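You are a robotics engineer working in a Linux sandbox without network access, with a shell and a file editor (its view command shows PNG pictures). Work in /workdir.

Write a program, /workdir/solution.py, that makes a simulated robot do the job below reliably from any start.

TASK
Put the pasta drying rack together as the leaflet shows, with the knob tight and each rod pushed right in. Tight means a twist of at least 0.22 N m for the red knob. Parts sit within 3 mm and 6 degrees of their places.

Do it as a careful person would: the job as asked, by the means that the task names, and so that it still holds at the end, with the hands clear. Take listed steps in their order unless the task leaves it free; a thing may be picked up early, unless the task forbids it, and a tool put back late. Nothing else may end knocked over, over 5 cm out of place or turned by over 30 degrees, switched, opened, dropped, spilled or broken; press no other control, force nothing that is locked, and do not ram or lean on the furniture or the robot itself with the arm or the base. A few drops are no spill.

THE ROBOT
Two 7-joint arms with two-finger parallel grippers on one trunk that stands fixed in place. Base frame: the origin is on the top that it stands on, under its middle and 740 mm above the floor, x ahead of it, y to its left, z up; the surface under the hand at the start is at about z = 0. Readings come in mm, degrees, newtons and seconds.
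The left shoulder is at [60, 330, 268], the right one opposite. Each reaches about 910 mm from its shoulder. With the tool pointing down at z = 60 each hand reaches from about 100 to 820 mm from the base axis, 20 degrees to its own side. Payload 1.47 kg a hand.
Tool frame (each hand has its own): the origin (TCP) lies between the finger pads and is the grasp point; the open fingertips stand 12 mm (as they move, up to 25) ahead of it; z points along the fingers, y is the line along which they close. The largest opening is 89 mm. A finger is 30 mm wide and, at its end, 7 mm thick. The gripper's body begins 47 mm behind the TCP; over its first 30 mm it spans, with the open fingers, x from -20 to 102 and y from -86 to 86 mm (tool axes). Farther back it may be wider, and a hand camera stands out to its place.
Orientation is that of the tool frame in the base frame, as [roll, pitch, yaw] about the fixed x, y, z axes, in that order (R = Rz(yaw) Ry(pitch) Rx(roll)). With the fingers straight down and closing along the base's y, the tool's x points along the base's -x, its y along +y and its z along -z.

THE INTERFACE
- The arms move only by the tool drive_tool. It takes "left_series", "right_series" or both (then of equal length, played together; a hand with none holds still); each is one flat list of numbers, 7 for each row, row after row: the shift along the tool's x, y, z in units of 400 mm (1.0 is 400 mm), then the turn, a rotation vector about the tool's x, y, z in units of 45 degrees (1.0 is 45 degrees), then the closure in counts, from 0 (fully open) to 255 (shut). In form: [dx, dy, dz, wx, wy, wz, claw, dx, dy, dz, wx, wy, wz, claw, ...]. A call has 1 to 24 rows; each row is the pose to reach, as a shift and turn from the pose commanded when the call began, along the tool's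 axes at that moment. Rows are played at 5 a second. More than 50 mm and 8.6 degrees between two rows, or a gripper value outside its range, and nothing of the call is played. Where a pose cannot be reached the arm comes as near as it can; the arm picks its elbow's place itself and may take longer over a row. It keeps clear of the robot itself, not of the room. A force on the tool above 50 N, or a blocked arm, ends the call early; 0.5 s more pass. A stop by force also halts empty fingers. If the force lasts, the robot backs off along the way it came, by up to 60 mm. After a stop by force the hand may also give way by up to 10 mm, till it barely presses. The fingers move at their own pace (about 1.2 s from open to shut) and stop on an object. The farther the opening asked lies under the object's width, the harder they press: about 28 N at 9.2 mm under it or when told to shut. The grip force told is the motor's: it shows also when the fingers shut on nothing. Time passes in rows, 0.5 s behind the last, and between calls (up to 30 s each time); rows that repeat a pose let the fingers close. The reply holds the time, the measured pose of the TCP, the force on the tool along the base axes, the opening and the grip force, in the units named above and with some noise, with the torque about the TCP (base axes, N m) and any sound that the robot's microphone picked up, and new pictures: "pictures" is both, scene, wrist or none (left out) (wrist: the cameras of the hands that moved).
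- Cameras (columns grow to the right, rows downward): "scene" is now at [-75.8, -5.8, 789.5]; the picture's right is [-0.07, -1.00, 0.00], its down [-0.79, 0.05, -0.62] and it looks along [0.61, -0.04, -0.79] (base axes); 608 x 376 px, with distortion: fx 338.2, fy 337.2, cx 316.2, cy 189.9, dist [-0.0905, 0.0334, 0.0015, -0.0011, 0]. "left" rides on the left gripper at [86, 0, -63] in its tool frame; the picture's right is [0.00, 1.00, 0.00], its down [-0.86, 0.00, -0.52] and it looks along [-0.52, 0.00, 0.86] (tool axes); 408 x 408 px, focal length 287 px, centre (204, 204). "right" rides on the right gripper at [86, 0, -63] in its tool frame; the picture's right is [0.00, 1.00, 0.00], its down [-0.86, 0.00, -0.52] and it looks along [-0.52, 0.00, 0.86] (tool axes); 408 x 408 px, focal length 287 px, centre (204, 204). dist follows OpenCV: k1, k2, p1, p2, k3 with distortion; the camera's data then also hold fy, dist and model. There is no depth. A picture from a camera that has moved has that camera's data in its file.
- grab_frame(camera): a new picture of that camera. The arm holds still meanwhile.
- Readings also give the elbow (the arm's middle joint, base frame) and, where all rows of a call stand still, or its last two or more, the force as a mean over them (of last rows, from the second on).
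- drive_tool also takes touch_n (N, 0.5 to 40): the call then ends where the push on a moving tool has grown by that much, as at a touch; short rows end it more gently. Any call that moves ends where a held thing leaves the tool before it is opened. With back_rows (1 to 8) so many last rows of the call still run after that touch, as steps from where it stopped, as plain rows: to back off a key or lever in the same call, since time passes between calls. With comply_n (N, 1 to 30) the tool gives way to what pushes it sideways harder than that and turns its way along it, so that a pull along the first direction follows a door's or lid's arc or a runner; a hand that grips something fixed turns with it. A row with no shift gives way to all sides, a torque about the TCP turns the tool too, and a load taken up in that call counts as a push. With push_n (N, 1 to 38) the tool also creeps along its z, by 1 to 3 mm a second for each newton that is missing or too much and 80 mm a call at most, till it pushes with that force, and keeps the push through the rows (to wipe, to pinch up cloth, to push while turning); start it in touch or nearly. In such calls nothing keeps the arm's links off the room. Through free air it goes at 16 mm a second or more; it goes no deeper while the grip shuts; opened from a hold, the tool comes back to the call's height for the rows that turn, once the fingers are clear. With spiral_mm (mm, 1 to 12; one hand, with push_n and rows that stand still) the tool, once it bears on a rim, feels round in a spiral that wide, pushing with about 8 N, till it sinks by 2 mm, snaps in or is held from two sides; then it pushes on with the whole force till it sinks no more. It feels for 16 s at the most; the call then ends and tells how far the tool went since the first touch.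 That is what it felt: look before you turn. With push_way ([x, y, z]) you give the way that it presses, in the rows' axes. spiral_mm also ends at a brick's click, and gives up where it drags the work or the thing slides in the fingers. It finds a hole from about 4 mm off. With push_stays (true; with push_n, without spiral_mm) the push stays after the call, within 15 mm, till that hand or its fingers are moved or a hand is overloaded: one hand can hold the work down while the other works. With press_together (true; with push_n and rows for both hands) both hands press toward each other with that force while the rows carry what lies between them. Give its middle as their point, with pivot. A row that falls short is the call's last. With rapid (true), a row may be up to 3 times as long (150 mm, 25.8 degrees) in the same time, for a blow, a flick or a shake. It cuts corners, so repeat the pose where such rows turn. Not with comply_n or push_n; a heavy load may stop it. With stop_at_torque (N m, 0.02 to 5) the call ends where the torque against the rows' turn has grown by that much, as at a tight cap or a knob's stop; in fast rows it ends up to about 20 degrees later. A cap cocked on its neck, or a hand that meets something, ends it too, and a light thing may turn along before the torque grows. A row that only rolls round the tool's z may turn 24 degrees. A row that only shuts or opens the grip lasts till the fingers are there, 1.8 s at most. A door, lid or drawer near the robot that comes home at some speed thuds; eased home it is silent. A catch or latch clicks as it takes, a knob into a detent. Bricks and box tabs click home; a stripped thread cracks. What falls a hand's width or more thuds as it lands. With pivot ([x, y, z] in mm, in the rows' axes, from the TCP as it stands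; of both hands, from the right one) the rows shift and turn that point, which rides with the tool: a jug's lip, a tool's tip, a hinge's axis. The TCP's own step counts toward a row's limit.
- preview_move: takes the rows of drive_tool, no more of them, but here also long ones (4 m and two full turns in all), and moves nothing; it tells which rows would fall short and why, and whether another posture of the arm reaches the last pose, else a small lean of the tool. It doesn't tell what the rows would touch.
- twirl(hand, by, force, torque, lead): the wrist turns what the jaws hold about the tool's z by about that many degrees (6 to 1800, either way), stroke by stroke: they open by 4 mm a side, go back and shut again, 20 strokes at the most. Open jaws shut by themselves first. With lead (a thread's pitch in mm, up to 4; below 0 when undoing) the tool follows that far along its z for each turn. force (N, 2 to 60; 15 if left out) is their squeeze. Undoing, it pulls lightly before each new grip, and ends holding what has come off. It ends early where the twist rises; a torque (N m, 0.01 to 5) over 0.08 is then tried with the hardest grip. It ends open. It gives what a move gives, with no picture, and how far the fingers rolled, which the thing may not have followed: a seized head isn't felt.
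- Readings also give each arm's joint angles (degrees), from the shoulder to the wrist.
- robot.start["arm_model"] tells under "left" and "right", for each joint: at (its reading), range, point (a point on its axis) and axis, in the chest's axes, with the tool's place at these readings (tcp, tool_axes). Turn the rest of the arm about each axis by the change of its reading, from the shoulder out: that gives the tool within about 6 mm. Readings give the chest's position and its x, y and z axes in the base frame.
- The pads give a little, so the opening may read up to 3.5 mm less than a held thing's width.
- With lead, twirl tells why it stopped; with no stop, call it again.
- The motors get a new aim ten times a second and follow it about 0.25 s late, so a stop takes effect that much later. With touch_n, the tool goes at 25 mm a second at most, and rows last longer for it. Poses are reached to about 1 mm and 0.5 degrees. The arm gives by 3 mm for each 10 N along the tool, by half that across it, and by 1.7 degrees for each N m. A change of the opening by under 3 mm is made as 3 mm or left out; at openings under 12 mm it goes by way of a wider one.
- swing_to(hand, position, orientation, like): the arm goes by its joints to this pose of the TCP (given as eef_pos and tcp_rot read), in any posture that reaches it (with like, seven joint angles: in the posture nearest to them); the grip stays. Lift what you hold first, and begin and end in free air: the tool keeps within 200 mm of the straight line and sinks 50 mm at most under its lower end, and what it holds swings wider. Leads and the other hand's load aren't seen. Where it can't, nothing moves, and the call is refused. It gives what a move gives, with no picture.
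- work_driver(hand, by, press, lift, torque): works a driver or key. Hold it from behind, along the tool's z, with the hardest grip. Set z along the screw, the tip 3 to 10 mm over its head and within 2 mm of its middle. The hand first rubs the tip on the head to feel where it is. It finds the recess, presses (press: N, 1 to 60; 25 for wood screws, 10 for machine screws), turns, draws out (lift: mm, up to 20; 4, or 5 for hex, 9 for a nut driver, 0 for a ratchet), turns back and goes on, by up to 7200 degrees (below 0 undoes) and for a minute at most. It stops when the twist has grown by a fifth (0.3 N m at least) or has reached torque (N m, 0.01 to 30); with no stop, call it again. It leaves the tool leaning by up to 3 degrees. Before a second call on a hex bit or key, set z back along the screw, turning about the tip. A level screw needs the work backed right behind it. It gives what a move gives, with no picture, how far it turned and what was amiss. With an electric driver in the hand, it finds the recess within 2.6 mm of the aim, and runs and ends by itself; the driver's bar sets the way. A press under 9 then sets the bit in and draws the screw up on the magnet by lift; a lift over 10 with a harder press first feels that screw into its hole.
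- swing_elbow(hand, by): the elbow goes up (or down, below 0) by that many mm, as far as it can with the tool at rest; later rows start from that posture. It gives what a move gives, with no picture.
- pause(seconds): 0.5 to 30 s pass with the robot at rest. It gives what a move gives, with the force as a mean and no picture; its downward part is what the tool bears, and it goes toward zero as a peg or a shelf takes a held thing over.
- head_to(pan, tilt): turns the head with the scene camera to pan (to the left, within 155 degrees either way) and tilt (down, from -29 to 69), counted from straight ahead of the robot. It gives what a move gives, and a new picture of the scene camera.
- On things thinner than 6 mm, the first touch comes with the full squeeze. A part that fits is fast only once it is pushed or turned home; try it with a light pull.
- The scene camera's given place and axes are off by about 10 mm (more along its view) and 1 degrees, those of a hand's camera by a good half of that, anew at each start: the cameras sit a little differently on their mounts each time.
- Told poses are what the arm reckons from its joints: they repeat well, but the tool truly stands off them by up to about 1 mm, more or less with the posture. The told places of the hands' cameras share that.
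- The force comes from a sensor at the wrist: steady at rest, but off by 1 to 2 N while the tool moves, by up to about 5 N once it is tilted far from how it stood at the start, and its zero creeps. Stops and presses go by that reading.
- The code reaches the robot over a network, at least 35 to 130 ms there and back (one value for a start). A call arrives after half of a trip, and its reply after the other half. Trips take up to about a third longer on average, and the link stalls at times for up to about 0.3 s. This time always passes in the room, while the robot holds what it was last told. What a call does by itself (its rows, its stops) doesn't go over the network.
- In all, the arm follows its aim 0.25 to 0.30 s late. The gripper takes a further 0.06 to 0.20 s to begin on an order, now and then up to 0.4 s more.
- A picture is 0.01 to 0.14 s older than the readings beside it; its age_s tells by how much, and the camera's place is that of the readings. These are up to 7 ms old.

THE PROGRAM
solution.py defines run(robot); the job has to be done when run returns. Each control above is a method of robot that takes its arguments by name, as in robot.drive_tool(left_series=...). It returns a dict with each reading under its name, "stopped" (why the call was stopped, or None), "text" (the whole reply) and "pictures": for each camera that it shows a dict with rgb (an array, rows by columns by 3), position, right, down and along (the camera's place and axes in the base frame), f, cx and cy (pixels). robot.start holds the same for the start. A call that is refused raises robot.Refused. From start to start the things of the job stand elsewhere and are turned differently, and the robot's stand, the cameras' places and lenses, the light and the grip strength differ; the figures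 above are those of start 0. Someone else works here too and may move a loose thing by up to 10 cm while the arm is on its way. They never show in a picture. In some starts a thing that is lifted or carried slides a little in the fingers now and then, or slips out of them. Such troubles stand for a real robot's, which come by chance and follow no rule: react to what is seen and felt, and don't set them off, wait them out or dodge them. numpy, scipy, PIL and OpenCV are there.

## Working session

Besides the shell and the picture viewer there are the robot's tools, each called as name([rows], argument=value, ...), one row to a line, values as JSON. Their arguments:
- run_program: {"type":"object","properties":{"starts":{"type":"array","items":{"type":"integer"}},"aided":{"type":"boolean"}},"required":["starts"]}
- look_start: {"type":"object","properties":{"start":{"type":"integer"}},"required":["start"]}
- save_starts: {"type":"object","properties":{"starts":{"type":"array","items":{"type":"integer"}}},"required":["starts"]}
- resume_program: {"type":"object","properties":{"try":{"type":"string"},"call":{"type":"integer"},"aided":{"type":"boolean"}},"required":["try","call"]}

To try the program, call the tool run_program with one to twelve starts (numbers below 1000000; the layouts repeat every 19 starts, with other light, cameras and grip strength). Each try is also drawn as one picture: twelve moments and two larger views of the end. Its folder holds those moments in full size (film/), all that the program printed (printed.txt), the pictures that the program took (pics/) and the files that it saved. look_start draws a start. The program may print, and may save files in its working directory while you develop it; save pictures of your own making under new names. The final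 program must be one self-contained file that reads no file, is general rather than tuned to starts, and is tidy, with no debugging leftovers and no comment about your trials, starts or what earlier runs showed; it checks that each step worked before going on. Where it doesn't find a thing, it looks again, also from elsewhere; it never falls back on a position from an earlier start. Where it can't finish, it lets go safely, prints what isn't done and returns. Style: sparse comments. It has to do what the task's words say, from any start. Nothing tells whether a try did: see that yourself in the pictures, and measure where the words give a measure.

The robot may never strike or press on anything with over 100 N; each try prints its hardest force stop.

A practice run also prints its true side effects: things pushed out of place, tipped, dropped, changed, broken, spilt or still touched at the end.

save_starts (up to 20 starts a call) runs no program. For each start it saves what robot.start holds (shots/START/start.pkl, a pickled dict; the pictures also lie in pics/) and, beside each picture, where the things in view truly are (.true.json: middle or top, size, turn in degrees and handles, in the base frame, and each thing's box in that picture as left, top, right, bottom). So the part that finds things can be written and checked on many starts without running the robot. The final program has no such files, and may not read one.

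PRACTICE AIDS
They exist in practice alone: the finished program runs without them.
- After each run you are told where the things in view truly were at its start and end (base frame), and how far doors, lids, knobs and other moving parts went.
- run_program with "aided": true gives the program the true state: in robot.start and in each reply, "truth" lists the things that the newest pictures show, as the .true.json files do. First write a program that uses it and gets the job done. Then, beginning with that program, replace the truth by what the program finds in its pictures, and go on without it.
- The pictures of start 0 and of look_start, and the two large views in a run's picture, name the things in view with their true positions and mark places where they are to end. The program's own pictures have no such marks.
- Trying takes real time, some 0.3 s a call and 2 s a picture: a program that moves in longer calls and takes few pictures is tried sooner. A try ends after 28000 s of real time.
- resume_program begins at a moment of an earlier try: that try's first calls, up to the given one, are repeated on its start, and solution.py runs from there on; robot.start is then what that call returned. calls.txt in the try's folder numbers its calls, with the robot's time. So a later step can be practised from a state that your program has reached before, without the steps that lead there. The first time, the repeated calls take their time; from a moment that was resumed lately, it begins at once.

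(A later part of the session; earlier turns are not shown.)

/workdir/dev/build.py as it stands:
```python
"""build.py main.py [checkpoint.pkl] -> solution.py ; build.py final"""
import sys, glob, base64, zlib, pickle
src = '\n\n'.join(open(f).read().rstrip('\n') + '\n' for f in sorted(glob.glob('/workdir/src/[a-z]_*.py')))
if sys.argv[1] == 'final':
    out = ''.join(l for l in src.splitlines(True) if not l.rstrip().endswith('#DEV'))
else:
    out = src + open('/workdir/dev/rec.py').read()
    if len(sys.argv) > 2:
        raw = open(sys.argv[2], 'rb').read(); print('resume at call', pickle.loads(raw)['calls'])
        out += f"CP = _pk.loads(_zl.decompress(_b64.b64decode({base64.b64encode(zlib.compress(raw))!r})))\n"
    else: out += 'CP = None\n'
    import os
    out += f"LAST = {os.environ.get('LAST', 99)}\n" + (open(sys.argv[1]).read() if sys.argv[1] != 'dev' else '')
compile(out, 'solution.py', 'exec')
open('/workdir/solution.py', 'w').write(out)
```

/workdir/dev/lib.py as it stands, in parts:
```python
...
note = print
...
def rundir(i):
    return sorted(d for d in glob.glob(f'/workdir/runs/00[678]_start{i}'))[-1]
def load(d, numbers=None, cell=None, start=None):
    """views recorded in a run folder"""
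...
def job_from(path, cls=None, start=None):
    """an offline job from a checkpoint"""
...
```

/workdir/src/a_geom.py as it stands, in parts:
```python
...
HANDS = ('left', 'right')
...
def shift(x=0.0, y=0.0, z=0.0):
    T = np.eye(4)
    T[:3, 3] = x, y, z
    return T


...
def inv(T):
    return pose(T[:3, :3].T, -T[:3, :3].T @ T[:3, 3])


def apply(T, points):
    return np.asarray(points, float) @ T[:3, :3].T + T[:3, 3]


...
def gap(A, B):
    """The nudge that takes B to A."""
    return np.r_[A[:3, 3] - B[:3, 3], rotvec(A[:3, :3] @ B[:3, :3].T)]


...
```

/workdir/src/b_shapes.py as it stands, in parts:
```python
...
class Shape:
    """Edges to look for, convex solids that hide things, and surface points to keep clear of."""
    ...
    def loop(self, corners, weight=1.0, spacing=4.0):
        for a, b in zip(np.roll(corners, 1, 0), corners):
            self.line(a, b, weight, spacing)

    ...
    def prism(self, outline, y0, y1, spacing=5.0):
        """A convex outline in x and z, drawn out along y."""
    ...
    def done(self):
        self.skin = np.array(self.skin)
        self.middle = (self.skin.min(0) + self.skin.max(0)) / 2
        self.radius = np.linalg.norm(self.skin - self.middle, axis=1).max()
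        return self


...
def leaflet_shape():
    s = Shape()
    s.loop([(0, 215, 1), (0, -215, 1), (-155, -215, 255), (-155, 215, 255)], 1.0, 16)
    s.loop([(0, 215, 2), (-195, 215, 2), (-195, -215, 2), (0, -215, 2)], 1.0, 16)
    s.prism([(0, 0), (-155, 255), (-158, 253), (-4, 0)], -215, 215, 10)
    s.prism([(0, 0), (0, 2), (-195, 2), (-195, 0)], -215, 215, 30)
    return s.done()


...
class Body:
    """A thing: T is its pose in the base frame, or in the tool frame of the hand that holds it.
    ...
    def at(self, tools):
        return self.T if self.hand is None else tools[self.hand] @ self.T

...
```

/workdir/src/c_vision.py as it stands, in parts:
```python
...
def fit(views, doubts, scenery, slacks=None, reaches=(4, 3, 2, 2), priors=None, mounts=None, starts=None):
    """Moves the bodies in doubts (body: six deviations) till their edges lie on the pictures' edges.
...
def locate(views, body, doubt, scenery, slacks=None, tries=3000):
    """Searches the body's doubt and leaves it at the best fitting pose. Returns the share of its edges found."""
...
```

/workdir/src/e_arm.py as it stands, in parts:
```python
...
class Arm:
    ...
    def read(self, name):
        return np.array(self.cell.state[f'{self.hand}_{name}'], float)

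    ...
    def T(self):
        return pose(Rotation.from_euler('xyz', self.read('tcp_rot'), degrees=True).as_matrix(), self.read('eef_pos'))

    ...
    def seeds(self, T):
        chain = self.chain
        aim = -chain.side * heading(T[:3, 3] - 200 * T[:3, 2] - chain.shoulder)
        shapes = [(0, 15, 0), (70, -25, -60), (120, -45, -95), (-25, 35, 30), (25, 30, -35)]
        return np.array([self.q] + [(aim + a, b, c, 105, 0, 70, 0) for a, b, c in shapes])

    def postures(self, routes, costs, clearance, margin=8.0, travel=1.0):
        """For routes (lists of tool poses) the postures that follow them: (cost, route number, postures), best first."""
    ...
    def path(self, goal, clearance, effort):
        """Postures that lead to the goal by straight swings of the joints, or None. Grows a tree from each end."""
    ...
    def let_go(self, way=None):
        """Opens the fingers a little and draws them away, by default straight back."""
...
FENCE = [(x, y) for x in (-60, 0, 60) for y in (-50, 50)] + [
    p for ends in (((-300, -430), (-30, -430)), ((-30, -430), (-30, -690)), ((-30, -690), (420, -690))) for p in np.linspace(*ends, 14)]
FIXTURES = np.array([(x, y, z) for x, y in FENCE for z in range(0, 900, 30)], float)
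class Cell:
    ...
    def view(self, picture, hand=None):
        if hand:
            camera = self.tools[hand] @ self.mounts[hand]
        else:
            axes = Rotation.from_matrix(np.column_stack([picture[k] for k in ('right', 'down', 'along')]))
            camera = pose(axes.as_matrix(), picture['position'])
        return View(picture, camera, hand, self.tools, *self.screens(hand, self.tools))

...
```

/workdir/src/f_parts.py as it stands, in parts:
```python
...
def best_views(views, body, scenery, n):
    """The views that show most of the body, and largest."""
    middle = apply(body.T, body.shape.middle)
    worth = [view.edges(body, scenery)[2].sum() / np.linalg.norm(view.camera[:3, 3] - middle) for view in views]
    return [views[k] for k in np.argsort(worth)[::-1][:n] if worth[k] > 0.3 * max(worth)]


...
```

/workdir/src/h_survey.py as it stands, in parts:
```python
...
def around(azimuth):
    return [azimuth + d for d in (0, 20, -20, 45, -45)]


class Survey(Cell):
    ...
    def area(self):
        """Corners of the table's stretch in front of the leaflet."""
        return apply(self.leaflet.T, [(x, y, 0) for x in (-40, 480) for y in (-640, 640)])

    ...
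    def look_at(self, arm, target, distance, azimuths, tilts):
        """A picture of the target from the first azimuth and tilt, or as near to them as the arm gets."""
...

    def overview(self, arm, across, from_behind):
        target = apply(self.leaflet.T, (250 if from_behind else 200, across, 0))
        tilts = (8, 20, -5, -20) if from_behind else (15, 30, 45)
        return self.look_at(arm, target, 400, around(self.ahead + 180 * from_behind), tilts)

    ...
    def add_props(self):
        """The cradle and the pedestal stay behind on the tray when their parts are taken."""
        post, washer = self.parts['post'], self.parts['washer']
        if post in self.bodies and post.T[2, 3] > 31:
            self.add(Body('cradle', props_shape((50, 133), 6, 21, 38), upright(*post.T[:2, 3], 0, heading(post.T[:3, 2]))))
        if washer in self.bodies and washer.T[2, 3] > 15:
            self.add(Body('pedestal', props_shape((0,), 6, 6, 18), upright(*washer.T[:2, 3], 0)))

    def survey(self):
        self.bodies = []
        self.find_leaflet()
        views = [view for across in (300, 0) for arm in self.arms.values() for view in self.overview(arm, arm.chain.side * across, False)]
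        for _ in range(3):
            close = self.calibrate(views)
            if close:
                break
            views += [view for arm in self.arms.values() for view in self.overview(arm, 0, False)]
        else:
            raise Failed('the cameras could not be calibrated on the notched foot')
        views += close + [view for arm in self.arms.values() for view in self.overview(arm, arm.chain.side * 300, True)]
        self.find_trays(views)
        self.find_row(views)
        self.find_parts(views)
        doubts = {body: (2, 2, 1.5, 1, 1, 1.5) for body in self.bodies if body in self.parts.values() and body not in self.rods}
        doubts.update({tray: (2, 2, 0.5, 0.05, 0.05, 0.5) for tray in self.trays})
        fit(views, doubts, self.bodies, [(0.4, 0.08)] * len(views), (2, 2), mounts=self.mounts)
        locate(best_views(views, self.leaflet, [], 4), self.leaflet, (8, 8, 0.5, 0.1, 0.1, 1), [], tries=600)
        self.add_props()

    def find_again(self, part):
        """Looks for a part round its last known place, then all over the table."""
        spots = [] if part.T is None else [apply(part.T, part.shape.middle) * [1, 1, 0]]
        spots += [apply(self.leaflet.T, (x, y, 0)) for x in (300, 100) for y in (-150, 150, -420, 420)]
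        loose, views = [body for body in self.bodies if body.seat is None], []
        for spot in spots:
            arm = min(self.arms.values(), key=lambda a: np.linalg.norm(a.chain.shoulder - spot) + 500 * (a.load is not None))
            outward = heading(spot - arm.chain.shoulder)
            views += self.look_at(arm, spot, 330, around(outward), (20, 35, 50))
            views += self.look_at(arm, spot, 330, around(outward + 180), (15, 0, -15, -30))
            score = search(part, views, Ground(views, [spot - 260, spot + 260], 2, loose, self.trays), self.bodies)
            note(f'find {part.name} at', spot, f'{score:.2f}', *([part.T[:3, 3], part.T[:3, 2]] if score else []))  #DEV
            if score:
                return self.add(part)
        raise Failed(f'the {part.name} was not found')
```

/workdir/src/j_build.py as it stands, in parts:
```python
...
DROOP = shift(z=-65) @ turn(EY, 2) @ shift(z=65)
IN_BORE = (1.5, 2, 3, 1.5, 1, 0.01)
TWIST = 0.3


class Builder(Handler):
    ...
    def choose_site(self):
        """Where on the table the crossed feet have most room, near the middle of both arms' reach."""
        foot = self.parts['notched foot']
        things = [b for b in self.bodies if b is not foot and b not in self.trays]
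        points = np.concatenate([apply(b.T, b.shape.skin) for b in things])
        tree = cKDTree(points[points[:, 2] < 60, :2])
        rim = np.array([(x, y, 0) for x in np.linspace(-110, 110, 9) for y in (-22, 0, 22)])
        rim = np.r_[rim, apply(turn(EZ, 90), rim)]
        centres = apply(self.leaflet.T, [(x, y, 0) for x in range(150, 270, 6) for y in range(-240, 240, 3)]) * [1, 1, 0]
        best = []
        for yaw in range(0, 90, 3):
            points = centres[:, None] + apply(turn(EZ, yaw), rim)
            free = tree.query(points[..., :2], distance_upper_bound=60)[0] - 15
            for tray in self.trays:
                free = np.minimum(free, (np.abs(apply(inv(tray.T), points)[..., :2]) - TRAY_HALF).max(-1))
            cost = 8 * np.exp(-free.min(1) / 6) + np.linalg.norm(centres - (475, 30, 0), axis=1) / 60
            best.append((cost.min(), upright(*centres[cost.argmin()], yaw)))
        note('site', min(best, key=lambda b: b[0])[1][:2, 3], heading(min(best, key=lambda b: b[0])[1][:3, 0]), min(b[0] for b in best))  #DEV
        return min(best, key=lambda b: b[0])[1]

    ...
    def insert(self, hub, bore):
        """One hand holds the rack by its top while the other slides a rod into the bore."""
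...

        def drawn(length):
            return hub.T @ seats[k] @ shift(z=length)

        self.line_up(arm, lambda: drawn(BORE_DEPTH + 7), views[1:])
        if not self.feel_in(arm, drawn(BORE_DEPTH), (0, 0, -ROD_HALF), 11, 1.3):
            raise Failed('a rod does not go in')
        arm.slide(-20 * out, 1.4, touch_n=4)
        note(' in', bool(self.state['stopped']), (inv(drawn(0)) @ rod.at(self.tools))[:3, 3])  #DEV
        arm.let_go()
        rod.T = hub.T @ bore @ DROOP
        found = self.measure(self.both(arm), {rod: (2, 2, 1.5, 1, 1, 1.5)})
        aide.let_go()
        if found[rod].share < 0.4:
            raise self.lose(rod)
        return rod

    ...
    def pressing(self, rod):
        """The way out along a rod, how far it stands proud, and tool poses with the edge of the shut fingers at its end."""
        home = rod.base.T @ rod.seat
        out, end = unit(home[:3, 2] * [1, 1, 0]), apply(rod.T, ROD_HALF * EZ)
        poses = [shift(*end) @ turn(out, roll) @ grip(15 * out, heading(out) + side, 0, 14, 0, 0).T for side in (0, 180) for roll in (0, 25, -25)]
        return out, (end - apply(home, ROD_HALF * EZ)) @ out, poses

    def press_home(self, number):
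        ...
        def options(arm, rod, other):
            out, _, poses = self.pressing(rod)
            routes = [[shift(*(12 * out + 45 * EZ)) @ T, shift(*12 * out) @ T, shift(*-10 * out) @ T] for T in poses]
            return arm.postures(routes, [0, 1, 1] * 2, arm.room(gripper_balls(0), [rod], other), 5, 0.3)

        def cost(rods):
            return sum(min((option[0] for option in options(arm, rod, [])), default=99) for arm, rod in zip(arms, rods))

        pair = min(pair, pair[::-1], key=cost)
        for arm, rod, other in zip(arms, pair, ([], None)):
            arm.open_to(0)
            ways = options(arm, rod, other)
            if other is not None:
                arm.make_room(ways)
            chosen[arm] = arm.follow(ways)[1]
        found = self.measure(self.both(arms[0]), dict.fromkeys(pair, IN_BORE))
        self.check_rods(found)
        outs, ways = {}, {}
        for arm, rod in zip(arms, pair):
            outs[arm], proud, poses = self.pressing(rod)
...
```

View /tmp/s.png

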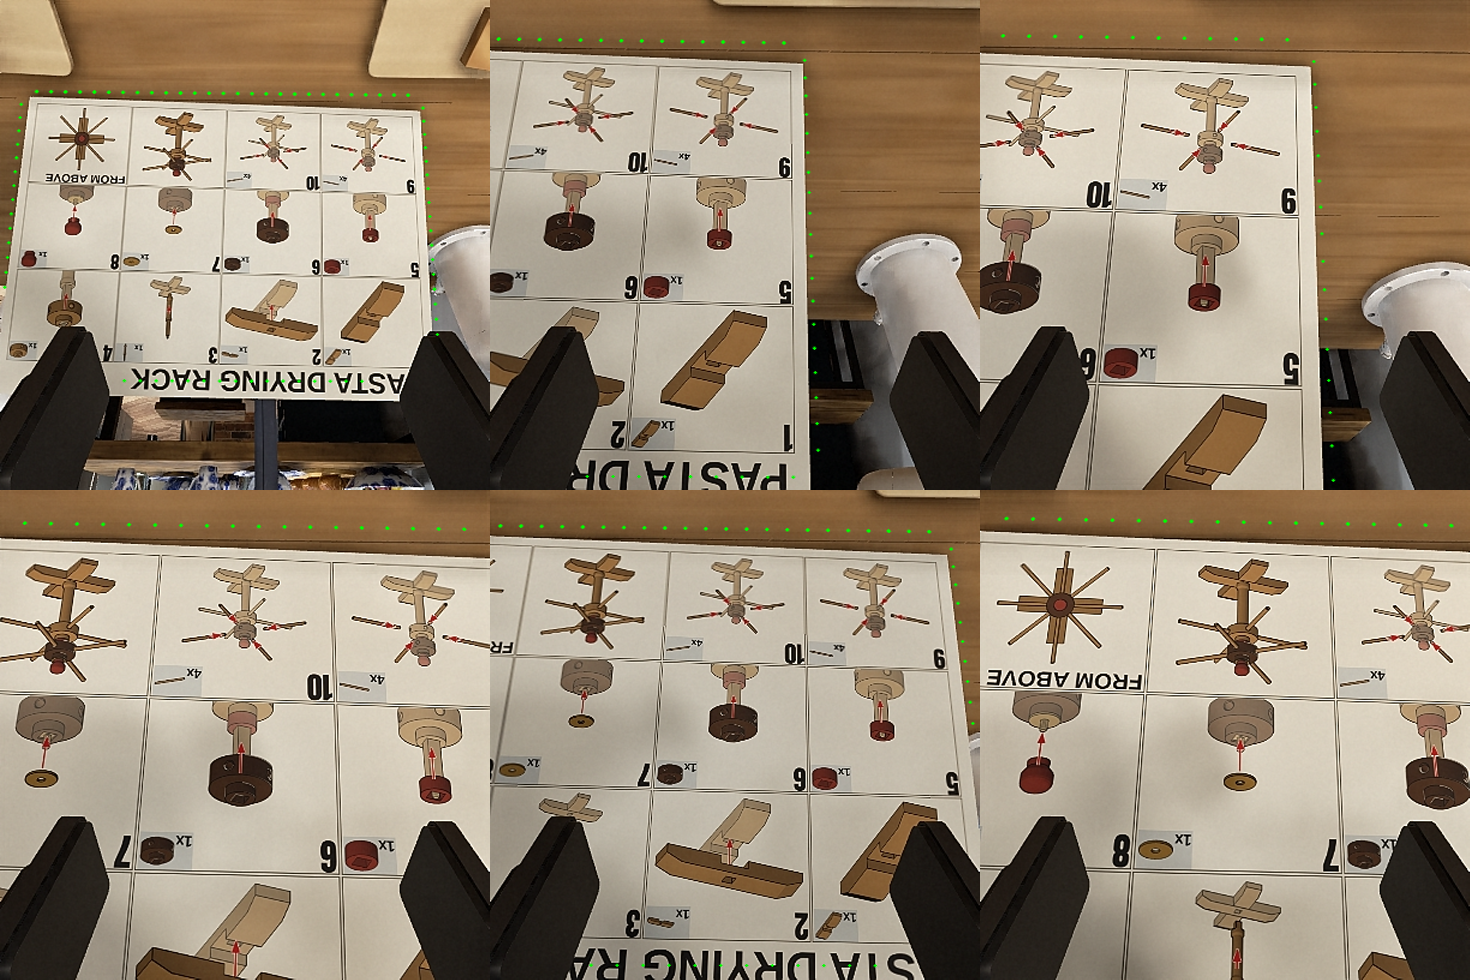

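```bash
cd /workdir/dev; cat > /tmp/lf.py <<'E'
import sys; sys.path.insert(0, '/workdir/dev')
from lib import *
job = job_from('/workdir/dev/cache/start0/cp_01.pkl')
vs = []
for f in sorted(glob.glob('/workdir/runs/003_start0/*.pkl')):
    r = pickle.load(open(f, 'rb')); job.state.update(r['last'])
    for h in HANDS:
        if np.linalg.norm(job.arms[h].T[:3,3] - r['pic']['position']) < 130: hand = h
    vs.append(job.view(r['pic'], hand))
def shape(w, L, tilt, z0=1):
    s = Shape(); a, h = L * np.sin(np.radians(tilt)), L * np.cos(np.radians(tilt))
    s.loop([(0, w, z0), (0, -w, z0), (-a, -w, h + z0), (-a, w, h + z0)], 1.0, 8)
    s.prism([(-1, 0), (-a - 1, h), (-a - 3, h - 2), (-4, 0)], -w + 1, w - 1, 20)
    return s.done()
T0 = job.leaflet.T
for w in (203, 206, 208, 210, 212):
    for L in (300, 304, 307, 310):
        b = Body('l', shape(w, L, 30), T0 @ shift(-9))
        sc = fit(vs, {b: (8, 8, 0.5, 0.1, 1.5, 1)}, [], None, (8, 6, 4, 3, 2, 2))[b].share
        print(w, L, f'{sc:.2f}', gap(inv(T0) @ b.T, np.eye(4)))
E
python3 /tmp/lf.py
```

```text
203 300 0.85 [-10.25  -4.46   1.41  -0.32  -0.24  -1.36]
203 304 0.85 [-10.24  -4.39   1.44  -0.35  -0.13  -1.35]
203 307 0.88 [-10.3   -4.41   1.27  -0.38  -0.12  -1.33]
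203 310 0.83 [-10.3   -4.39   1.29  -0.33  -0.13  -1.36]
206 300 0.87 [-10.38  -2.06   1.06  -0.35  -0.24  -1.34]
206 304 0.83 [-10.77  -2.04   0.28  -0.33  -0.34  -1.35]
206 307 0.90 [-10.38  -2.05   1.07  -0.36  -0.24  -1.34]
206 310 0.85 [-11.07  -2.1   -0.5   -0.33  -0.24  -1.35]
208 300 0.54 [-7.77  2.53  3.44 -0.12 -1.93  0.06]
208 304 0.53 [-9.48 -2.18 -2.32 -0.14  1.42  0.15]
208 307 0.47 [-10.23   0.68  -2.3    0.04   1.42   0.17]
208 310 0.57 [-8.15  2.35  2.62 -0.29 -1.76  0.12]
210 300 0.88 [-10.34  -7.08   1.39  -0.39  -0.25  -1.33]
210 304 0.88 [-10.28  -7.06   1.54  -0.38  -0.26  -1.33]
210 307 0.92 [-10.34  -7.06   1.4   -0.4   -0.24  -1.32]
210 310 0.75 [-10.46  -6.83   1.17  -0.11  -1.02  -1.42]
212 300 0.78 [-10.41  -5.04   1.39  -0.14  -0.96  -1.42]
212 304 0.77 [-10.79  -5.16   0.45  -0.18  -0.78  -1.4 ]
212 307 0.80 [-10.38  -4.96   1.44  -0.17  -0.88  -1.4 ]
212 310 0.84 [-11.24  -5.25  -0.63  -0.28  -0.49  -1.35]
```

```bash
cd /workdir/dev; cat > /tmp/lf2.py <<'E'
import sys; sys.path.insert(0, '/workdir/dev')
from lib import *
def shape(depth, bw, z=2):
    s = Shape()
    s.loop([(0, 210, 2), (0, -210, 2), (-153.5, -210, 267), (-153.5, 210, 267)], 1.0, 16)
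    s.loop([(0, bw, z), (-depth, bw, z), (-depth, -bw, z), (0, -bw, z)], 1.0, 16)
    s.prism([(0, 1), (-153.5, 267), (-156, 265.5), (-3, 0)], -210, 210, 10)
    s.prism([(0, 0), (0, 2), (-depth, 2), (-depth, 0)], -210, 210, 30)
    return s.done()
data = []
for i in (0, 1, 2, 3, 5, 11, 13):
    c, vs = load(rundir(i), [0]); data.append((vs[0], job_from(f'/workdir/dev/cache/start{i}/cp_01.pkl').leaflet.T))
for depth, bw in ((175, 210), (180, 210), (184, 210), (188, 210), (192, 210), (184, 205), (184, 214)):
    r = []
    for v, T in data:
        b = Body('l', shape(depth, bw), T @ shift(-5))
        r.append((locate([v], b, (12, 12, 1, 0.1, 0.1, 2), [], [(8, 1)], 600), *gap(inv(T) @ b.T, np.eye(4))[[0, 1, 5]]))
    print(depth, bw, np.array(r)[:, 0], np.mean(r, 0))
E
python3 /tmp/lf2.py; cat /tmp/d2.txt
```

```text
175 210 [0.62 0.67 0.6  0.62 0.64 0.66 0.6 ] [  0.63 -13.04   1.45  -0.12]
180 210 [0.62 0.69 0.62 0.62 0.66 0.67 0.72] [ 0.66 -8.99  2.22 -0.21]
184 210 [0.64 0.72 0.65 0.63 0.63 0.72 0.62] [ 0.66 -7.7  -1.24 -0.28]
188 210 [0.72 0.8  0.74 0.64 0.66 0.61 0.64] [  0.69 -10.9    0.35  -0.3 ]
192 210 [0.74 0.85 0.76 0.77 0.76 0.81 0.66] [  0.76 -12.64   1.5   -0.25]
184 205 [0.65 0.71 0.71 0.68 0.72 0.61 0.63] [ 0.67 -9.77  0.82 -0.26]
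184 214 [0.53 0.72 0.66 0.67 0.64 0.71 0.67] [ 0.66 -2.02  1.26 -0.26]
11 left 0 calls 412 swing 9140 cpu 101 site [474.34 133.87] 45
10 left 0 calls 429 swing 8428 cpu 96 site [475.03  44.3 ] -33
12 left 0 calls 417 swing 7418 cpu 92 site [477.57  36.53] 45
14 left 0 calls 418 swing 6848 cpu 90 site [459.41 -69.08] 42
15 left 0 calls 425 swing 7452 cpu 96 site [480.86 -41.6 ] -132
16 left 0 calls 409 swing 8907 cpu 133 site [474.06  84.81] 45
17 left 0 calls 422 swing 6809 cpu 98 site [473.41   7.98] 48
```

```bash
cd /workdir/dev; sed -i 's/for depth, bw in .*/for depth, bw in ((192, 210), (195, 210), (198, 210), (201, 210), (204, 210), (195, 207), (198, 207)):/' /tmp/lf2.py; python3 /tmp/lf2.py
```

```text
192 210 [0.74 0.85 0.76 0.77 0.76 0.81 0.66] [  0.76 -12.64   1.5   -0.25]
195 210 [0.82 0.89 0.83 0.8  0.83 0.84 0.91] [  0.85 -11.67   2.67  -0.23]
198 210 [0.71 0.77 0.78 0.71 0.75 0.76 0.82] [ 0.76 -9.53  1.24 -0.16]
201 210 [0.61 0.67 0.65 0.68 0.68 0.65 0.75] [ 0.67 -5.72  2.55 -0.13]
204 210 [0.69 0.71 0.66 0.69 0.64 0.66 0.73] [ 0.68 -4.6   4.2  -0.27]
195 207 [0.75 0.81 0.76 0.73 0.75 0.78 0.85] [  0.78 -12.86   1.7   -0.17]
198 207 [0.68 0.73 0.71 0.65 0.67 0.74 0.74] [ 0.7  -8.92  0.79 -0.15]
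```

```bash
cd /workdir; python3 - <<'E'
import re
def sub(f, a, b, n=1):
    s = open(f).read(); assert s.count(a) >= 1, (f, a); open(f, 'w').write(s.replace(a, b))
sub('src/b_shapes.py', """    s.loop([(0, 215, 1), (0, -215, 1), (-155, -215, 255), (-155, 215, 255)], 1.0, 16)
    s.loop([(0, 215, 2), (-195, 215, 2), (-195, -215, 2), (0, -215, 2)], 1.0, 16)
    s.prism([(0, 0), (-155, 255), (-158, 253), (-4, 0)], -215, 215, 10)
    s.prism([(0, 0), (0, 2), (-195, 2), (-195, 0)], -215, 215, 30)
""", """    s.loop([(0, 210, 2), (0, -210, 2), (-153.5, -210, 267), (-153.5, 210, 267)], 1.0, 16)
    s.loop([(0, 210, 2), (-195, 210, 2), (-195, -210, 2), (0, -210, 2)], 1.0, 16)
    s.prism([(0, 1), (-153.5, 267), (-156, 265.5), (-3, 0)], -210, 210, 10)
    s.prism([(0, 0), (0, 2), (-195, 2), (-195, 0)], -210, 210, 30)
""")
sub('src/h_survey.py', "for x in (-40, 480)", "for x in (-30, 490)")
sub('src/h_survey.py', "(250 if from_behind else 200, across, 0)", "(260 if from_behind else 210, across, 0)")
sub('src/h_survey.py', "for x in (300, 100) for y", "for x in (310, 110) for y")
sub('src/j_build.py', "range(150, 270, 6)", "range(160, 280, 6)")
sub('src/h_survey.py', """        locate(best_views(views, self.leaflet, [], 4), self.leaflet, (8, 8, 0.5, 0.1, 0.1, 1), [], tries=600)
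        self.add_props()
""", """        self.add_props()
        self.measure_leaflet()
""")
sub('src/h_survey.py', """    def overview(self""", """    def measure_leaflet(self):
        \"\"\"The upper arms pass close over the leaflet's stand, so a hand's camera tells where exactly it is.\"\"\"
        middle, rough = apply(self.leaflet.T, (-77, 0, 134)), self.leaflet.T
        views = self.look_at(self.arms['left'], middle, 400, around(self.ahead + 180), (35, 20, 50))
        score = locate(views, self.leaflet, (8, 8, 0.5, 0.1, 0.1, 1), [], tries=1500)
        note(f'leaflet close {score:.2f}', gap(self.leaflet.T, rough))  #DEV
        if score < 0.5:
            self.leaflet.T = rough

    def overview(self""")
sub('src/e_arm.py', "for ends in (((-300, -430), (-30, -430)), ((-30, -430), (-30, -690)), ((-30, -690), (420, -690)))", "for ends in (((-300, -430), (-70, -430)), ((-30, -470), (-30, -690)), ((-30, -690), (420, -690)))")
sub('src/e_arm.py', """(-25, 35, 30), (25, 30, -35)]
""", """(-25, 35, 30), (25, 30, -35)]
        if self.cell.dither:
            shapes += [(a, -60 if abs(a) > 90 else 30, -a) for a in self.cell.rng.uniform(-175, 175, 8)]
""")
E
cat > /tmp/upd.py <<'E'
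import sys; sys.path.insert(0, '/workdir/dev')
from lib import *
for i in range(19):
    f = f'/workdir/dev/cache/start{i}/cp_01.pkl'; d = pickle.load(open(f, 'rb'))
    v = [v for n, v in d['bodies'] if n == 'leaflet'][0]; key = 'T' if 'T' in v else 'place'
    c, vs = load(rundir(i), [0]); b = Body('l', leaflet_shape(), v[key] @ shift(-11))
    print(i, f'{locate(vs, b, (12, 12, 1, 0.1, 0.1, 2), [], [(8, 1)], 600):.2f}', gap(inv(v[key]) @ b.T, np.eye(4)))
    v[key] = b.T; pickle.dump(d, open(f, 'wb'))
E
cat /tmp/d2.txt | tail -1; cp -r dev/cache bak/cache6; python3 /tmp/upd.py; cd dev;  OMP_NUM_THREADS=1 V=1 timeout 550 python3 dry.py 13 2>&1 | grep -v watch | tail -32
```

```text
18 left 0 calls 417 swing 8352 cpu 112 site [494.1   14.06] 135
0 0.83 [-14.63   1.54   0.14  -0.    -0.    -0.62]
1 0.89 [-16.18  -2.46   0.02  -0.    -0.02  -0.02]
2 0.83 [-10.56  -5.94  -0.18   0.    -0.01  -0.25]
3 0.80 [-15.64   7.89   0.09  -0.01  -0.01  -0.19]
4 0.84 [-9.37 -1.81 -0.23 -0.01 -0.01 -0.05]
5 0.83 [-14.8   -0.47   0.01  -0.    -0.01  -0.14]
6 0.84 [-12.97  -5.58  -0.13   0.01  -0.02  -0.03]
7 0.80 [-7.84  6.7  -0.22 -0.01 -0.01 -0.03]
8 0.85 [-9.59  6.31 -0.16 -0.   -0.01  0.35]
9 0.86 [-11.65   5.3    0.02  -0.01  -0.01  -0.16]
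10 0.88 [-15.6    2.21   0.05  -0.01  -0.01   0.  ]
11 0.84 [-13.57   2.54   0.14  -0.    -0.    -0.41]
12 0.81 [-11.71  -1.89   0.05  -0.     0.    -0.2 ]
13 0.91 [-10.21  15.58   0.16  -0.02  -0.01  -0.1 ]
14 0.86 [-15.4  -18.52   0.16   0.01  -0.    -0.28]
15 0.84 [-14.11  -1.79   0.27   0.     0.02   1.14]
16 0.80 [-14.78   0.63   0.16   0.     0.    -0.41]
17 0.86 [-12.85   2.3   -0.09  -0.    -0.01  -0.35]
18 0.84 [-11.75  -0.58  -0.07  -0.    -0.    -0.01]
   take collar: left cost 3.7 w34 tilt 23 seen 0.80 [0. 0. 0. 0. 0. 0.]
== fitting the dark hub 87 22
   take dark hub: right cost 4.4 w34 tilt 25 seen 0.80 [0. 0. 0. 0. 0. 0.]
== fitting the washer 108 26
   MISHAP fitting the washer Failed('the right arm finds no way') follow < take < lower_on < fit_part < build
== fitting the washer 109 34
   take washer: right cost 8.2 w34 tilt 30 seen 0.80 [0. 0. 0. 0. 0. 0.]
== fitting the knob 130 39
   take knob: right cost 5.4 w34 tilt 25 seen 0.80 [0. 0. 0. 0. 0. 0.]
== tightening the knob 149 42
== putting in rod 1 162 46
   take rod 1: left cost 1.7 w10 tilt 0 seen 0.80 [0. 0. 0. 0. 0. 0.]
== putting in rod 2 189 53
   take rod 8: right cost 3.3 w10 tilt 0 seen 0.80 [0. 0. 0. 0. 0. 0.]
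== pushing rods 1 and 2 right in 212 59
== putting in rod 3 224 59
   take rod 2: left cost 2.1 w10 tilt 0 seen 0.80 [0. 0. 0. 0. 0. 0.]
== putting in rod 4 249 66
   take rod 3: left cost 1.6 w10 tilt 0 seen 0.80 [0. 0. 0. 0. 0. 0.]
== pushing rods 3 and 4 right in 274 71
== putting in rod 5 286 72
   take rod 4: left cost 3.8 w10 tilt 0 seen 0.80 [0. 0. 0. 0. 0. 0.]
== putting in rod 6 312 79
   take rod 5: left cost 1.6 w10 tilt 0 seen 0.80 [0. 0. 0. 0. 0. 0.]
== pushing rods 5 and 6 right in 342 85
== putting in rod 7 354 86
   take rod 7: right cost 3.7 w10 tilt 0 seen 0.80 [0. 0. 0. 0. 0. 0.]
== putting in rod 8 382 92
   take rod 6: left cost 1.9 w10 tilt 0 seen 0.80 [0. 0. 0. 0. 0. 0.]
== pushing rods 7 and 8 right in 408 99
== the last check 421 99
13 left 0 calls 425 swing 9036 cpu 99 site [503.65  -9.64] 90
```

```bash
cd /workdir; python3 - <<'E'
def sub(f, a, b, n=1):
    s = open(f).read(); assert s.count(a) >= 1, (f, a); open(f, 'w').write(s.replace(a, b))
sub('src/h_survey.py', "(8, 8, 0.5, 0.1, 0.1, 1), [], tries=1500)", "(12, 12, 0.5, 0.1, 0.1, 1.2), [], tries=3000)")
sub('src/j_build.py', """        note(' in', bool(self.state['stopped']), (inv(drawn(0)) @ rod.at(self.tools))[:3, 3])  #DEV
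        arm.let_go()
        rod.T = hub.T @ bore @ DROOP
""", """        note(' in', bool(self.state['stopped']), (inv(drawn(0)) @ rod.at(self.tools))[:3, 3], arm.force)  #DEV
        proud = (inv(drawn(0)) @ rod.at(self.tools))[2, 3]
        arm.let_go()
        rod.T = hub.T @ bore @ DROOP @ shift(z=max(proud, 0))
""")
sub('src/j_build.py', """        pair = min(pair, pair[::-1], key=cost)
""", """        pair = min(pair, pair[::-1], key=cost)
        if max(self.pressing(rod)[1] for rod in pair) < PROUD or cost(pair) > 99:
            return
""")
sub('src/j_build.py', "TWIST = 0.3\n", "TWIST, PROUD = 0.3, 1.0\nPROUD = -9  #DEV\n")
E
ls runs/033_start0 runs/027_start2 | grep -v "^v[0-9]"; cat runs/027_start2/printed.txt | tail -5 | cut -c1-600; python3 dev/build.py dev
```

```text
runs/027_start2:
calls.txt
cp_01.pkl
cp_02.pkl
cp_03.pkl
cp_04.pkl
cp_05.pkl
cp_06.pkl
cp_07.pkl
cp_08.pkl
cp_09.pkl
cp_10.pkl
cp_11.pkl
cp_12.pkl
cp_13.pkl
cp_14.pkl
cp_15.pkl
cp_16.pkl
cp_17.pkl
cp_18.pkl
film.png
log.txt
notes.txt
printed.txt
solution.py

runs/033_start0:
calls.txt
film
film.png
log.txt
pics
printed.txt
solution.py
```

run_program(starts=[13,0,9,11], aided=true)

```text
start 13: the program ran to its end; ended at 1575 s after 826 calls; force stops 0; side effects: none; picture: runs/034_start13/film.png
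truly, at the start (base frame, mm): notched foot middle [465.0, -29.0, 12.0], turned -112.0 degrees; arched foot middle [614.0, -348.0, 22.0], turned 135.0 degrees; rack post middle [654.0, -281.0, 35.0], turned -135.0 degrees; pale hub middle [875.0, -304.0, 29.0], turned 1.0 degrees; drying rod middle [381.0, 229.0, 27.0], turned 45.0 degrees; drying rod middle [354.0, 202.0, 27.0], turned 45.0 degrees; drying rod middle [327.0, 175.0, 27.0], turned 45.0 degrees; drying rod middle [300.0, 148.0, 27.0], turned 45.0 degrees; red collar middle [686.0, -3.0, 14.0], turned -87.0 degrees; dark hub middle [727.0, -228.0, 29.0], turned 135.0 degrees; drying rod middle [273.0, 122.0, 27.0], turned 45.0 degrees; drying rod middle [246.0, 95.0, 27.0], turned 45.0 degrees; drying rod middle [219.0, 68.0, 27.0], turned 45.0 degrees; drying rod middle [192.0, 41.0, 27.0], turned 45.0 degrees; brass washer middle [819.0, -199.0, 19.0], turned 135.0 degrees; red knob middle [755.0, -136.0, 26.0], turned 135.0 degrees
truly, at the end (base frame, mm): notched foot middle [512.0, 0.0, 12.0], turned -91.0 degrees; arched foot middle [512.0, 0.0, 12.0], turned 179.0 degrees; rack post middle [512.0, 0.0, 135.0], turned 89.0 degrees; pale hub middle [512.0, 0.0, 180.0], turned 91.0 degrees; drying rod middle [510.0, 90.0, 172.0], turned -176.0 degrees; drying rod middle [423.0, -1.0, 172.0], turned -87.0 degrees; drying rod middle [602.0, 2.0, 172.0], turned -97.0 degrees; drying rod middle [447.0, 62.0, 225.0], turned -131.0 degrees; red collar middle [512.0, 0.0, 207.0], turned -179.0 degrees; dark hub middle [512.0, 0.0, 234.0], turned -180.0 degrees; drying rod middle [449.0, -63.0, 225.0], turned -43.0 degrees; drying rod middle [576.0, 63.0, 225.0], turned 142.0 degrees; drying rod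 middle [576.0, -63.0, 225.0], turned 53.0 degrees; drying rod middle [513.0, -89.0, 172.0], turned 9.0 degrees; brass washer middle [512.0, 0.0, 254.0], turned -133.0 degrees; red knob middle [512.0, 0.0, 271.0], turned 168.0 degrees
The rack is together, with the knob tight and all eight rods pushed in.

start 0: the program did not end by itself; ended at 159 s after 91 calls; force stops 0; side effects: pr post is still touched; picture: runs/034_start0/film.png
truly, at the start (base frame, mm): notched foot middle [548.0, 57.0, 12.0], turned -29.0 degrees; arched foot middle [388.0, -280.0, 22.0], turned 90.0 degrees; rack post middle [464.0, -261.0, 35.0], turned -180.0 degrees; pale hub middle [553.0, -450.0, 26.0], turned -148.0 degrees; drying rod middle [649.0, 327.0, 27.0], turned -3.0 degrees; drying rod middle [611.0, 329.0, 27.0], turned -3.0 degrees; drying rod middle [573.0, 330.0, 27.0], turned -3.0 degrees; drying rod middle [535.0, 332.0, 27.0], turned -3.0 degrees; red collar middle [639.0, -407.0, 18.0], turned -35.0 degrees; dark hub middle [553.0, -275.0, 29.0], turned 90.0 degrees; drying rod middle [497.0, 334.0, 27.0], turned -3.0 degrees; drying rod middle [459.0, 335.0, 27.0], turned -3.0 degrees; drying rod middle [421.0, 337.0, 27.0], turned -3.0 degrees; drying rod middle [383.0, 339.0, 27.0], turned -3.0 degrees; brass washer middle [638.0, -320.0, 19.0], turned 90.0 degrees; red knob middle [644.0, -267.0, 26.0], turned 100.0 degrees
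truly, at the end (base frame, mm): notched foot middle [481.0, 36.0, 12.0], turned -45.0 degrees; arched foot middle [481.0, 37.0, 12.0], turned -134.0 degrees; rack post middle [480.0, 36.0, 199.0], turned 136.0 degrees; pale hub middle [553.0, -450.0, 26.0], turned -148.0 degrees; drying rod middle [649.0, 327.0, 27.0], turned -3.0 degrees; drying rod middle [611.0, 329.0, 27.0], turned -3.0 degrees; drying rod middle [573.0, 330.0, 27.0], turned -3.0 degrees; drying rod middle [535.0, 332.0, 27.0], turned -3.0 degrees; red collar middle [639.0, -407.0, 18.0], turned -35.0 degrees; dark hub middle [553.0, -275.0, 29.0], turned 90.0 degrees; drying rod middle [497.0, 334.0, 27.0], turned -3.0 degrees; drying rod middle [459.0, 335.0, 27.0], turned -3.0 degrees; drying rod middle [421.0, 337.0, 27.0], turned -3.0 degrees; drying rod middle [383.0, 339.0, 27.0], turned -3.0 degrees; brass washer middle [638.0, -320.0, 19.0], turned 90.0 degrees; red knob middle [644.0, -267.0, 26.0], turned 100.0 degrees

start 9: the program ran to its end; ended at 1293 s after 678 calls; force stops 0; side effects: none; picture: runs/034_start9/film.png
truly, at the start (base frame, mm): notched foot middle [538.0, 7.0, 12.0], turned 152.0 degrees; arched foot middle [388.0, -280.0, 22.0], turned 90.0 degrees; rack post middle [464.0, -261.0, 35.0], turned -180.0 degrees; pale hub middle [558.0, -402.0, 29.0], turned -99.0 degrees; drying rod middle [643.0, 295.0, 27.0], turned -3.0 degrees; drying rod middle [605.0, 296.0, 27.0], turned -3.0 degrees; drying rod middle [567.0, 298.0, 27.0], turned -3.0 degrees; drying rod middle [529.0, 300.0, 27.0], turned -3.0 degrees; red collar middle [683.0, -125.0, 16.0], turned -99.0 degrees; dark hub middle [553.0, -275.0, 29.0], turned 90.0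 degrees; drying rod middle [491.0, 302.0, 27.0], turned -3.0 degrees; drying rod middle [453.0, 303.0, 27.0], turned -3.0 degrees; drying rod middle [415.0, 305.0, 27.0], turned -3.0 degrees; drying rod middle [377.0, 307.0, 27.0], turned -3.0 degrees; brass washer middle [638.0, -320.0, 19.0], turned 90.0 degrees; red knob middle [642.0, -259.0, 26.0], turned 39.0 degrees
truly, at the end (base frame, mm): notched foot middle [480.0, 37.0, 12.0], turned 134.0 degrees; arched foot middle [480.0, 37.0, 12.0], turned -135.0 degrees; rack post middle [479.0, 37.0, 135.0], turned 134.0 degrees; pale hub middle [479.0, 37.0, 180.0], turned -44.0 degrees; drying rod middle [415.0, 99.0, 172.0], turned -126.0 degrees; drying rod middle [544.0, -26.0, 172.0], turned -135.0 degrees; drying rod middle [416.0, -27.0, 172.0], turned -43.0 degrees; drying rod middle [543.0, 100.0, 172.0], turned -54.0 degrees; red collar middle [479.0, 37.0, 207.0], turned -44.0 degrees; dark hub middle [480.0, 37.0, 234.0], turned 135.0 degrees; drying rod middle [481.0, 126.0, 225.0], turned -9.0 degrees; drying rod middle [479.0, -53.0, 225.0], turned 1.0 degrees; drying rod middle [390.0, 36.0, 225.0], turned -82.0 degrees; drying rod middle [569.0, 37.0, 225.0], turned -98.0 degrees; brass washer middle [479.0, 37.0, 254.0], turned 135.0 degrees; red knob middle [479.0, 37.0, 271.0], turned -5.0 degrees
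The rack is together, with the knob tight and all eight rods pushed in.

start 11: the program did not end by itself; ended at 253 s after 138 calls; force stops 0; side effects: pr hub1 is still touched; picture: runs/034_start11/film.png
truly, at the start (base frame, mm): notched foot middle [450.0, 103.0, 12.0], turned -153.0 degrees; arched foot middle [388.0, -180.0, 22.0], turned 90.0 degrees; rack post middle [464.0, -161.0, 35.0], turned -180.0 degrees; pale hub middle [552.0, -340.0, 28.0], turned 108.0 degrees; drying rod middle [630.0, 416.0, 27.0], turned -1.0 degrees; drying rod middle [592.0, 417.0, 27.0], turned -1.0 degrees; drying rod middle [554.0, 417.0, 27.0], turned -1.0 degrees; drying rod middle [516.0, 417.0, 27.0], turned -1.0 degrees; red collar middle [574.0, -21.0, 18.0], turned 1.0 degrees; dark hub middle [553.0, -175.0, 29.0], turned 90.0 degrees; drying rod middle [478.0, 418.0, 27.0], turned -1.0 degrees; drying rod middle [440.0, 418.0, 27.0], turned -1.0 degrees; drying rod middle [402.0, 418.0, 27.0], turned -1.0 degrees; drying rod middle [364.0, 419.0, 27.0], turned -1.0 degrees; brass washer middle [638.0, -220.0, 19.0], turned 90.0 degrees; red knob middle [638.0, -130.0, 26.0], turned 90.0 degrees
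truly, at the end (base frame, mm): notched foot middle [472.0, 136.0, 12.0], turned -135.0 degrees; arched foot middle [472.0, 136.0, 12.0], turned -45.0 degrees; rack post middle [472.0, 136.0, 135.0], turned 45.0 degrees; pale hub middle [473.0, 136.0, 327.0], turned 133.0 degrees; drying rod middle [630.0, 416.0, 27.0], turned -1.0 degrees; drying rod middle [592.0, 417.0, 27.0], turned -1.0 degrees; drying rod middle [554.0, 417.0, 27.0], turned -1.0 degrees; drying rod middle [516.0, 417.0, 27.0], turned -1.0 degrees; red collar middle [574.0, -21.0, 18.0], turned 1.0 degrees; dark hub middle [553.0, -175.0, 29.0], turned 90.0 degrees; drying rod middle [478.0, 418.0, 27.0], turned -1.0 degrees; drying rod middle [440.0, 418.0, 27.0], turned -1.0 degrees; drying rod middle [402.0, 418.0, 27.0], turned -1.0 degrees; drying rod middle [364.0, 419.0, 27.0], turned -1.0 degrees; brass washer middle [638.0, -220.0, 19.0], turned 90.0 degrees; red knob middle [638.0, -130.0, 26.0], turned 90.0 degrees
```

```bash
cd /workdir; for s in 0 11; do echo "--- $s"; cat runs/034_start$s/printed.txt | tail -5; tail -6 runs/034_start$s/notes.txt | cut -c1-250; tail -2 runs/034_start$s/calls.txt; done; dmesg 2>/dev/null | tail -5; cat /sys/fs/cgroup/memory.events /sys/fs/cgroup/memory.max /sys/fs/cgroup/memory.peak 2>/dev/null; grep "==" runs/034_start9/notes.txt | tail -2;  grep "==" runs/034_start13/notes.txt | tail -2; df -h /workdir | tail -1; du -sh runs/034_start9
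```

```text
--- 0
[73 v24]  down False [0.55 0.42 0.45 0.03 0.06 0.28] [0.6 0.2 2.3]
[77 v26]    0.78/172: notc 0.78 arch 0.83 [ 0.19  0.12 -0.1   0.    0.    0.29] [ 0.42  0.09 -0.04 -0.06  0.14  0.41]
[77 v26]  off [-0.14  0.18  0.06 -0.05 -0.14  0.12]
[77 v26] == 3 fitting the post t=139 real=203 cpu=36
[81 v27] take post: right cost 2.2 w15.2 tilt 35 seen 0.78 [ 0.5   1.7  -0.98  0.33 -0.32  0.06]
[86 v28]  width 16.1 in hand 0.72 0.67 [-1.59  0.89  0.82 -0.79 -0.06  0.27]
90 158.1 s swing_to
91 159.1 s drive_tool
--- 11
[117 v35] MISHAP Failed('the pale hub is not where it should be') | stopped in row 5 (right hand): the held thing left the tool; the commanded pose is now the measured one | check_hold < act < play < drive < slide < take < lower_on < fit_part < build
[117 v35] == 4 fitting the pale hub t=209 real=307 cpu=47
[123 v37]    0.76/637: notc 0.83 arch 0.81 post 0.70 [ 1.09  0.47  0.69  0.25 -0.27 -0.97]
[127 v39] find pale hub at [ 553.37 -341.11    0.  ] 0.75 [ 554.6  -347.82    6.92] [ 0.   -0.19  0.98]
[130 v40] take pale hub: right cost 6.0 w34 tilt 11 seen 0.74 [-0.18  0.4   0.81  0.45 -0.2   1.63]
[135 v41]  width 34.0 in hand 0.70 0.65 [ 0.08  0.05 -0.8  -0.1   0.02  0.22]
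137 252.2 s swing_to
138 253.2 s drive_tool
[658 v182] == 21 pushing rods 7 and 8 right in t=1252 real=2750 cpu=203
[671 v184] == 22 the last check t=1279 real=2780 cpu=204
[799 v204] == 21 pushing rods 3 and 4 right in t=1520 real=3018 cpu=247
[818 v208] == 22 the last check t=1558 real=3068 cpu=249
/dev/vda        252G  2.3G   79G   3% /
144M	runs/034_start9
```

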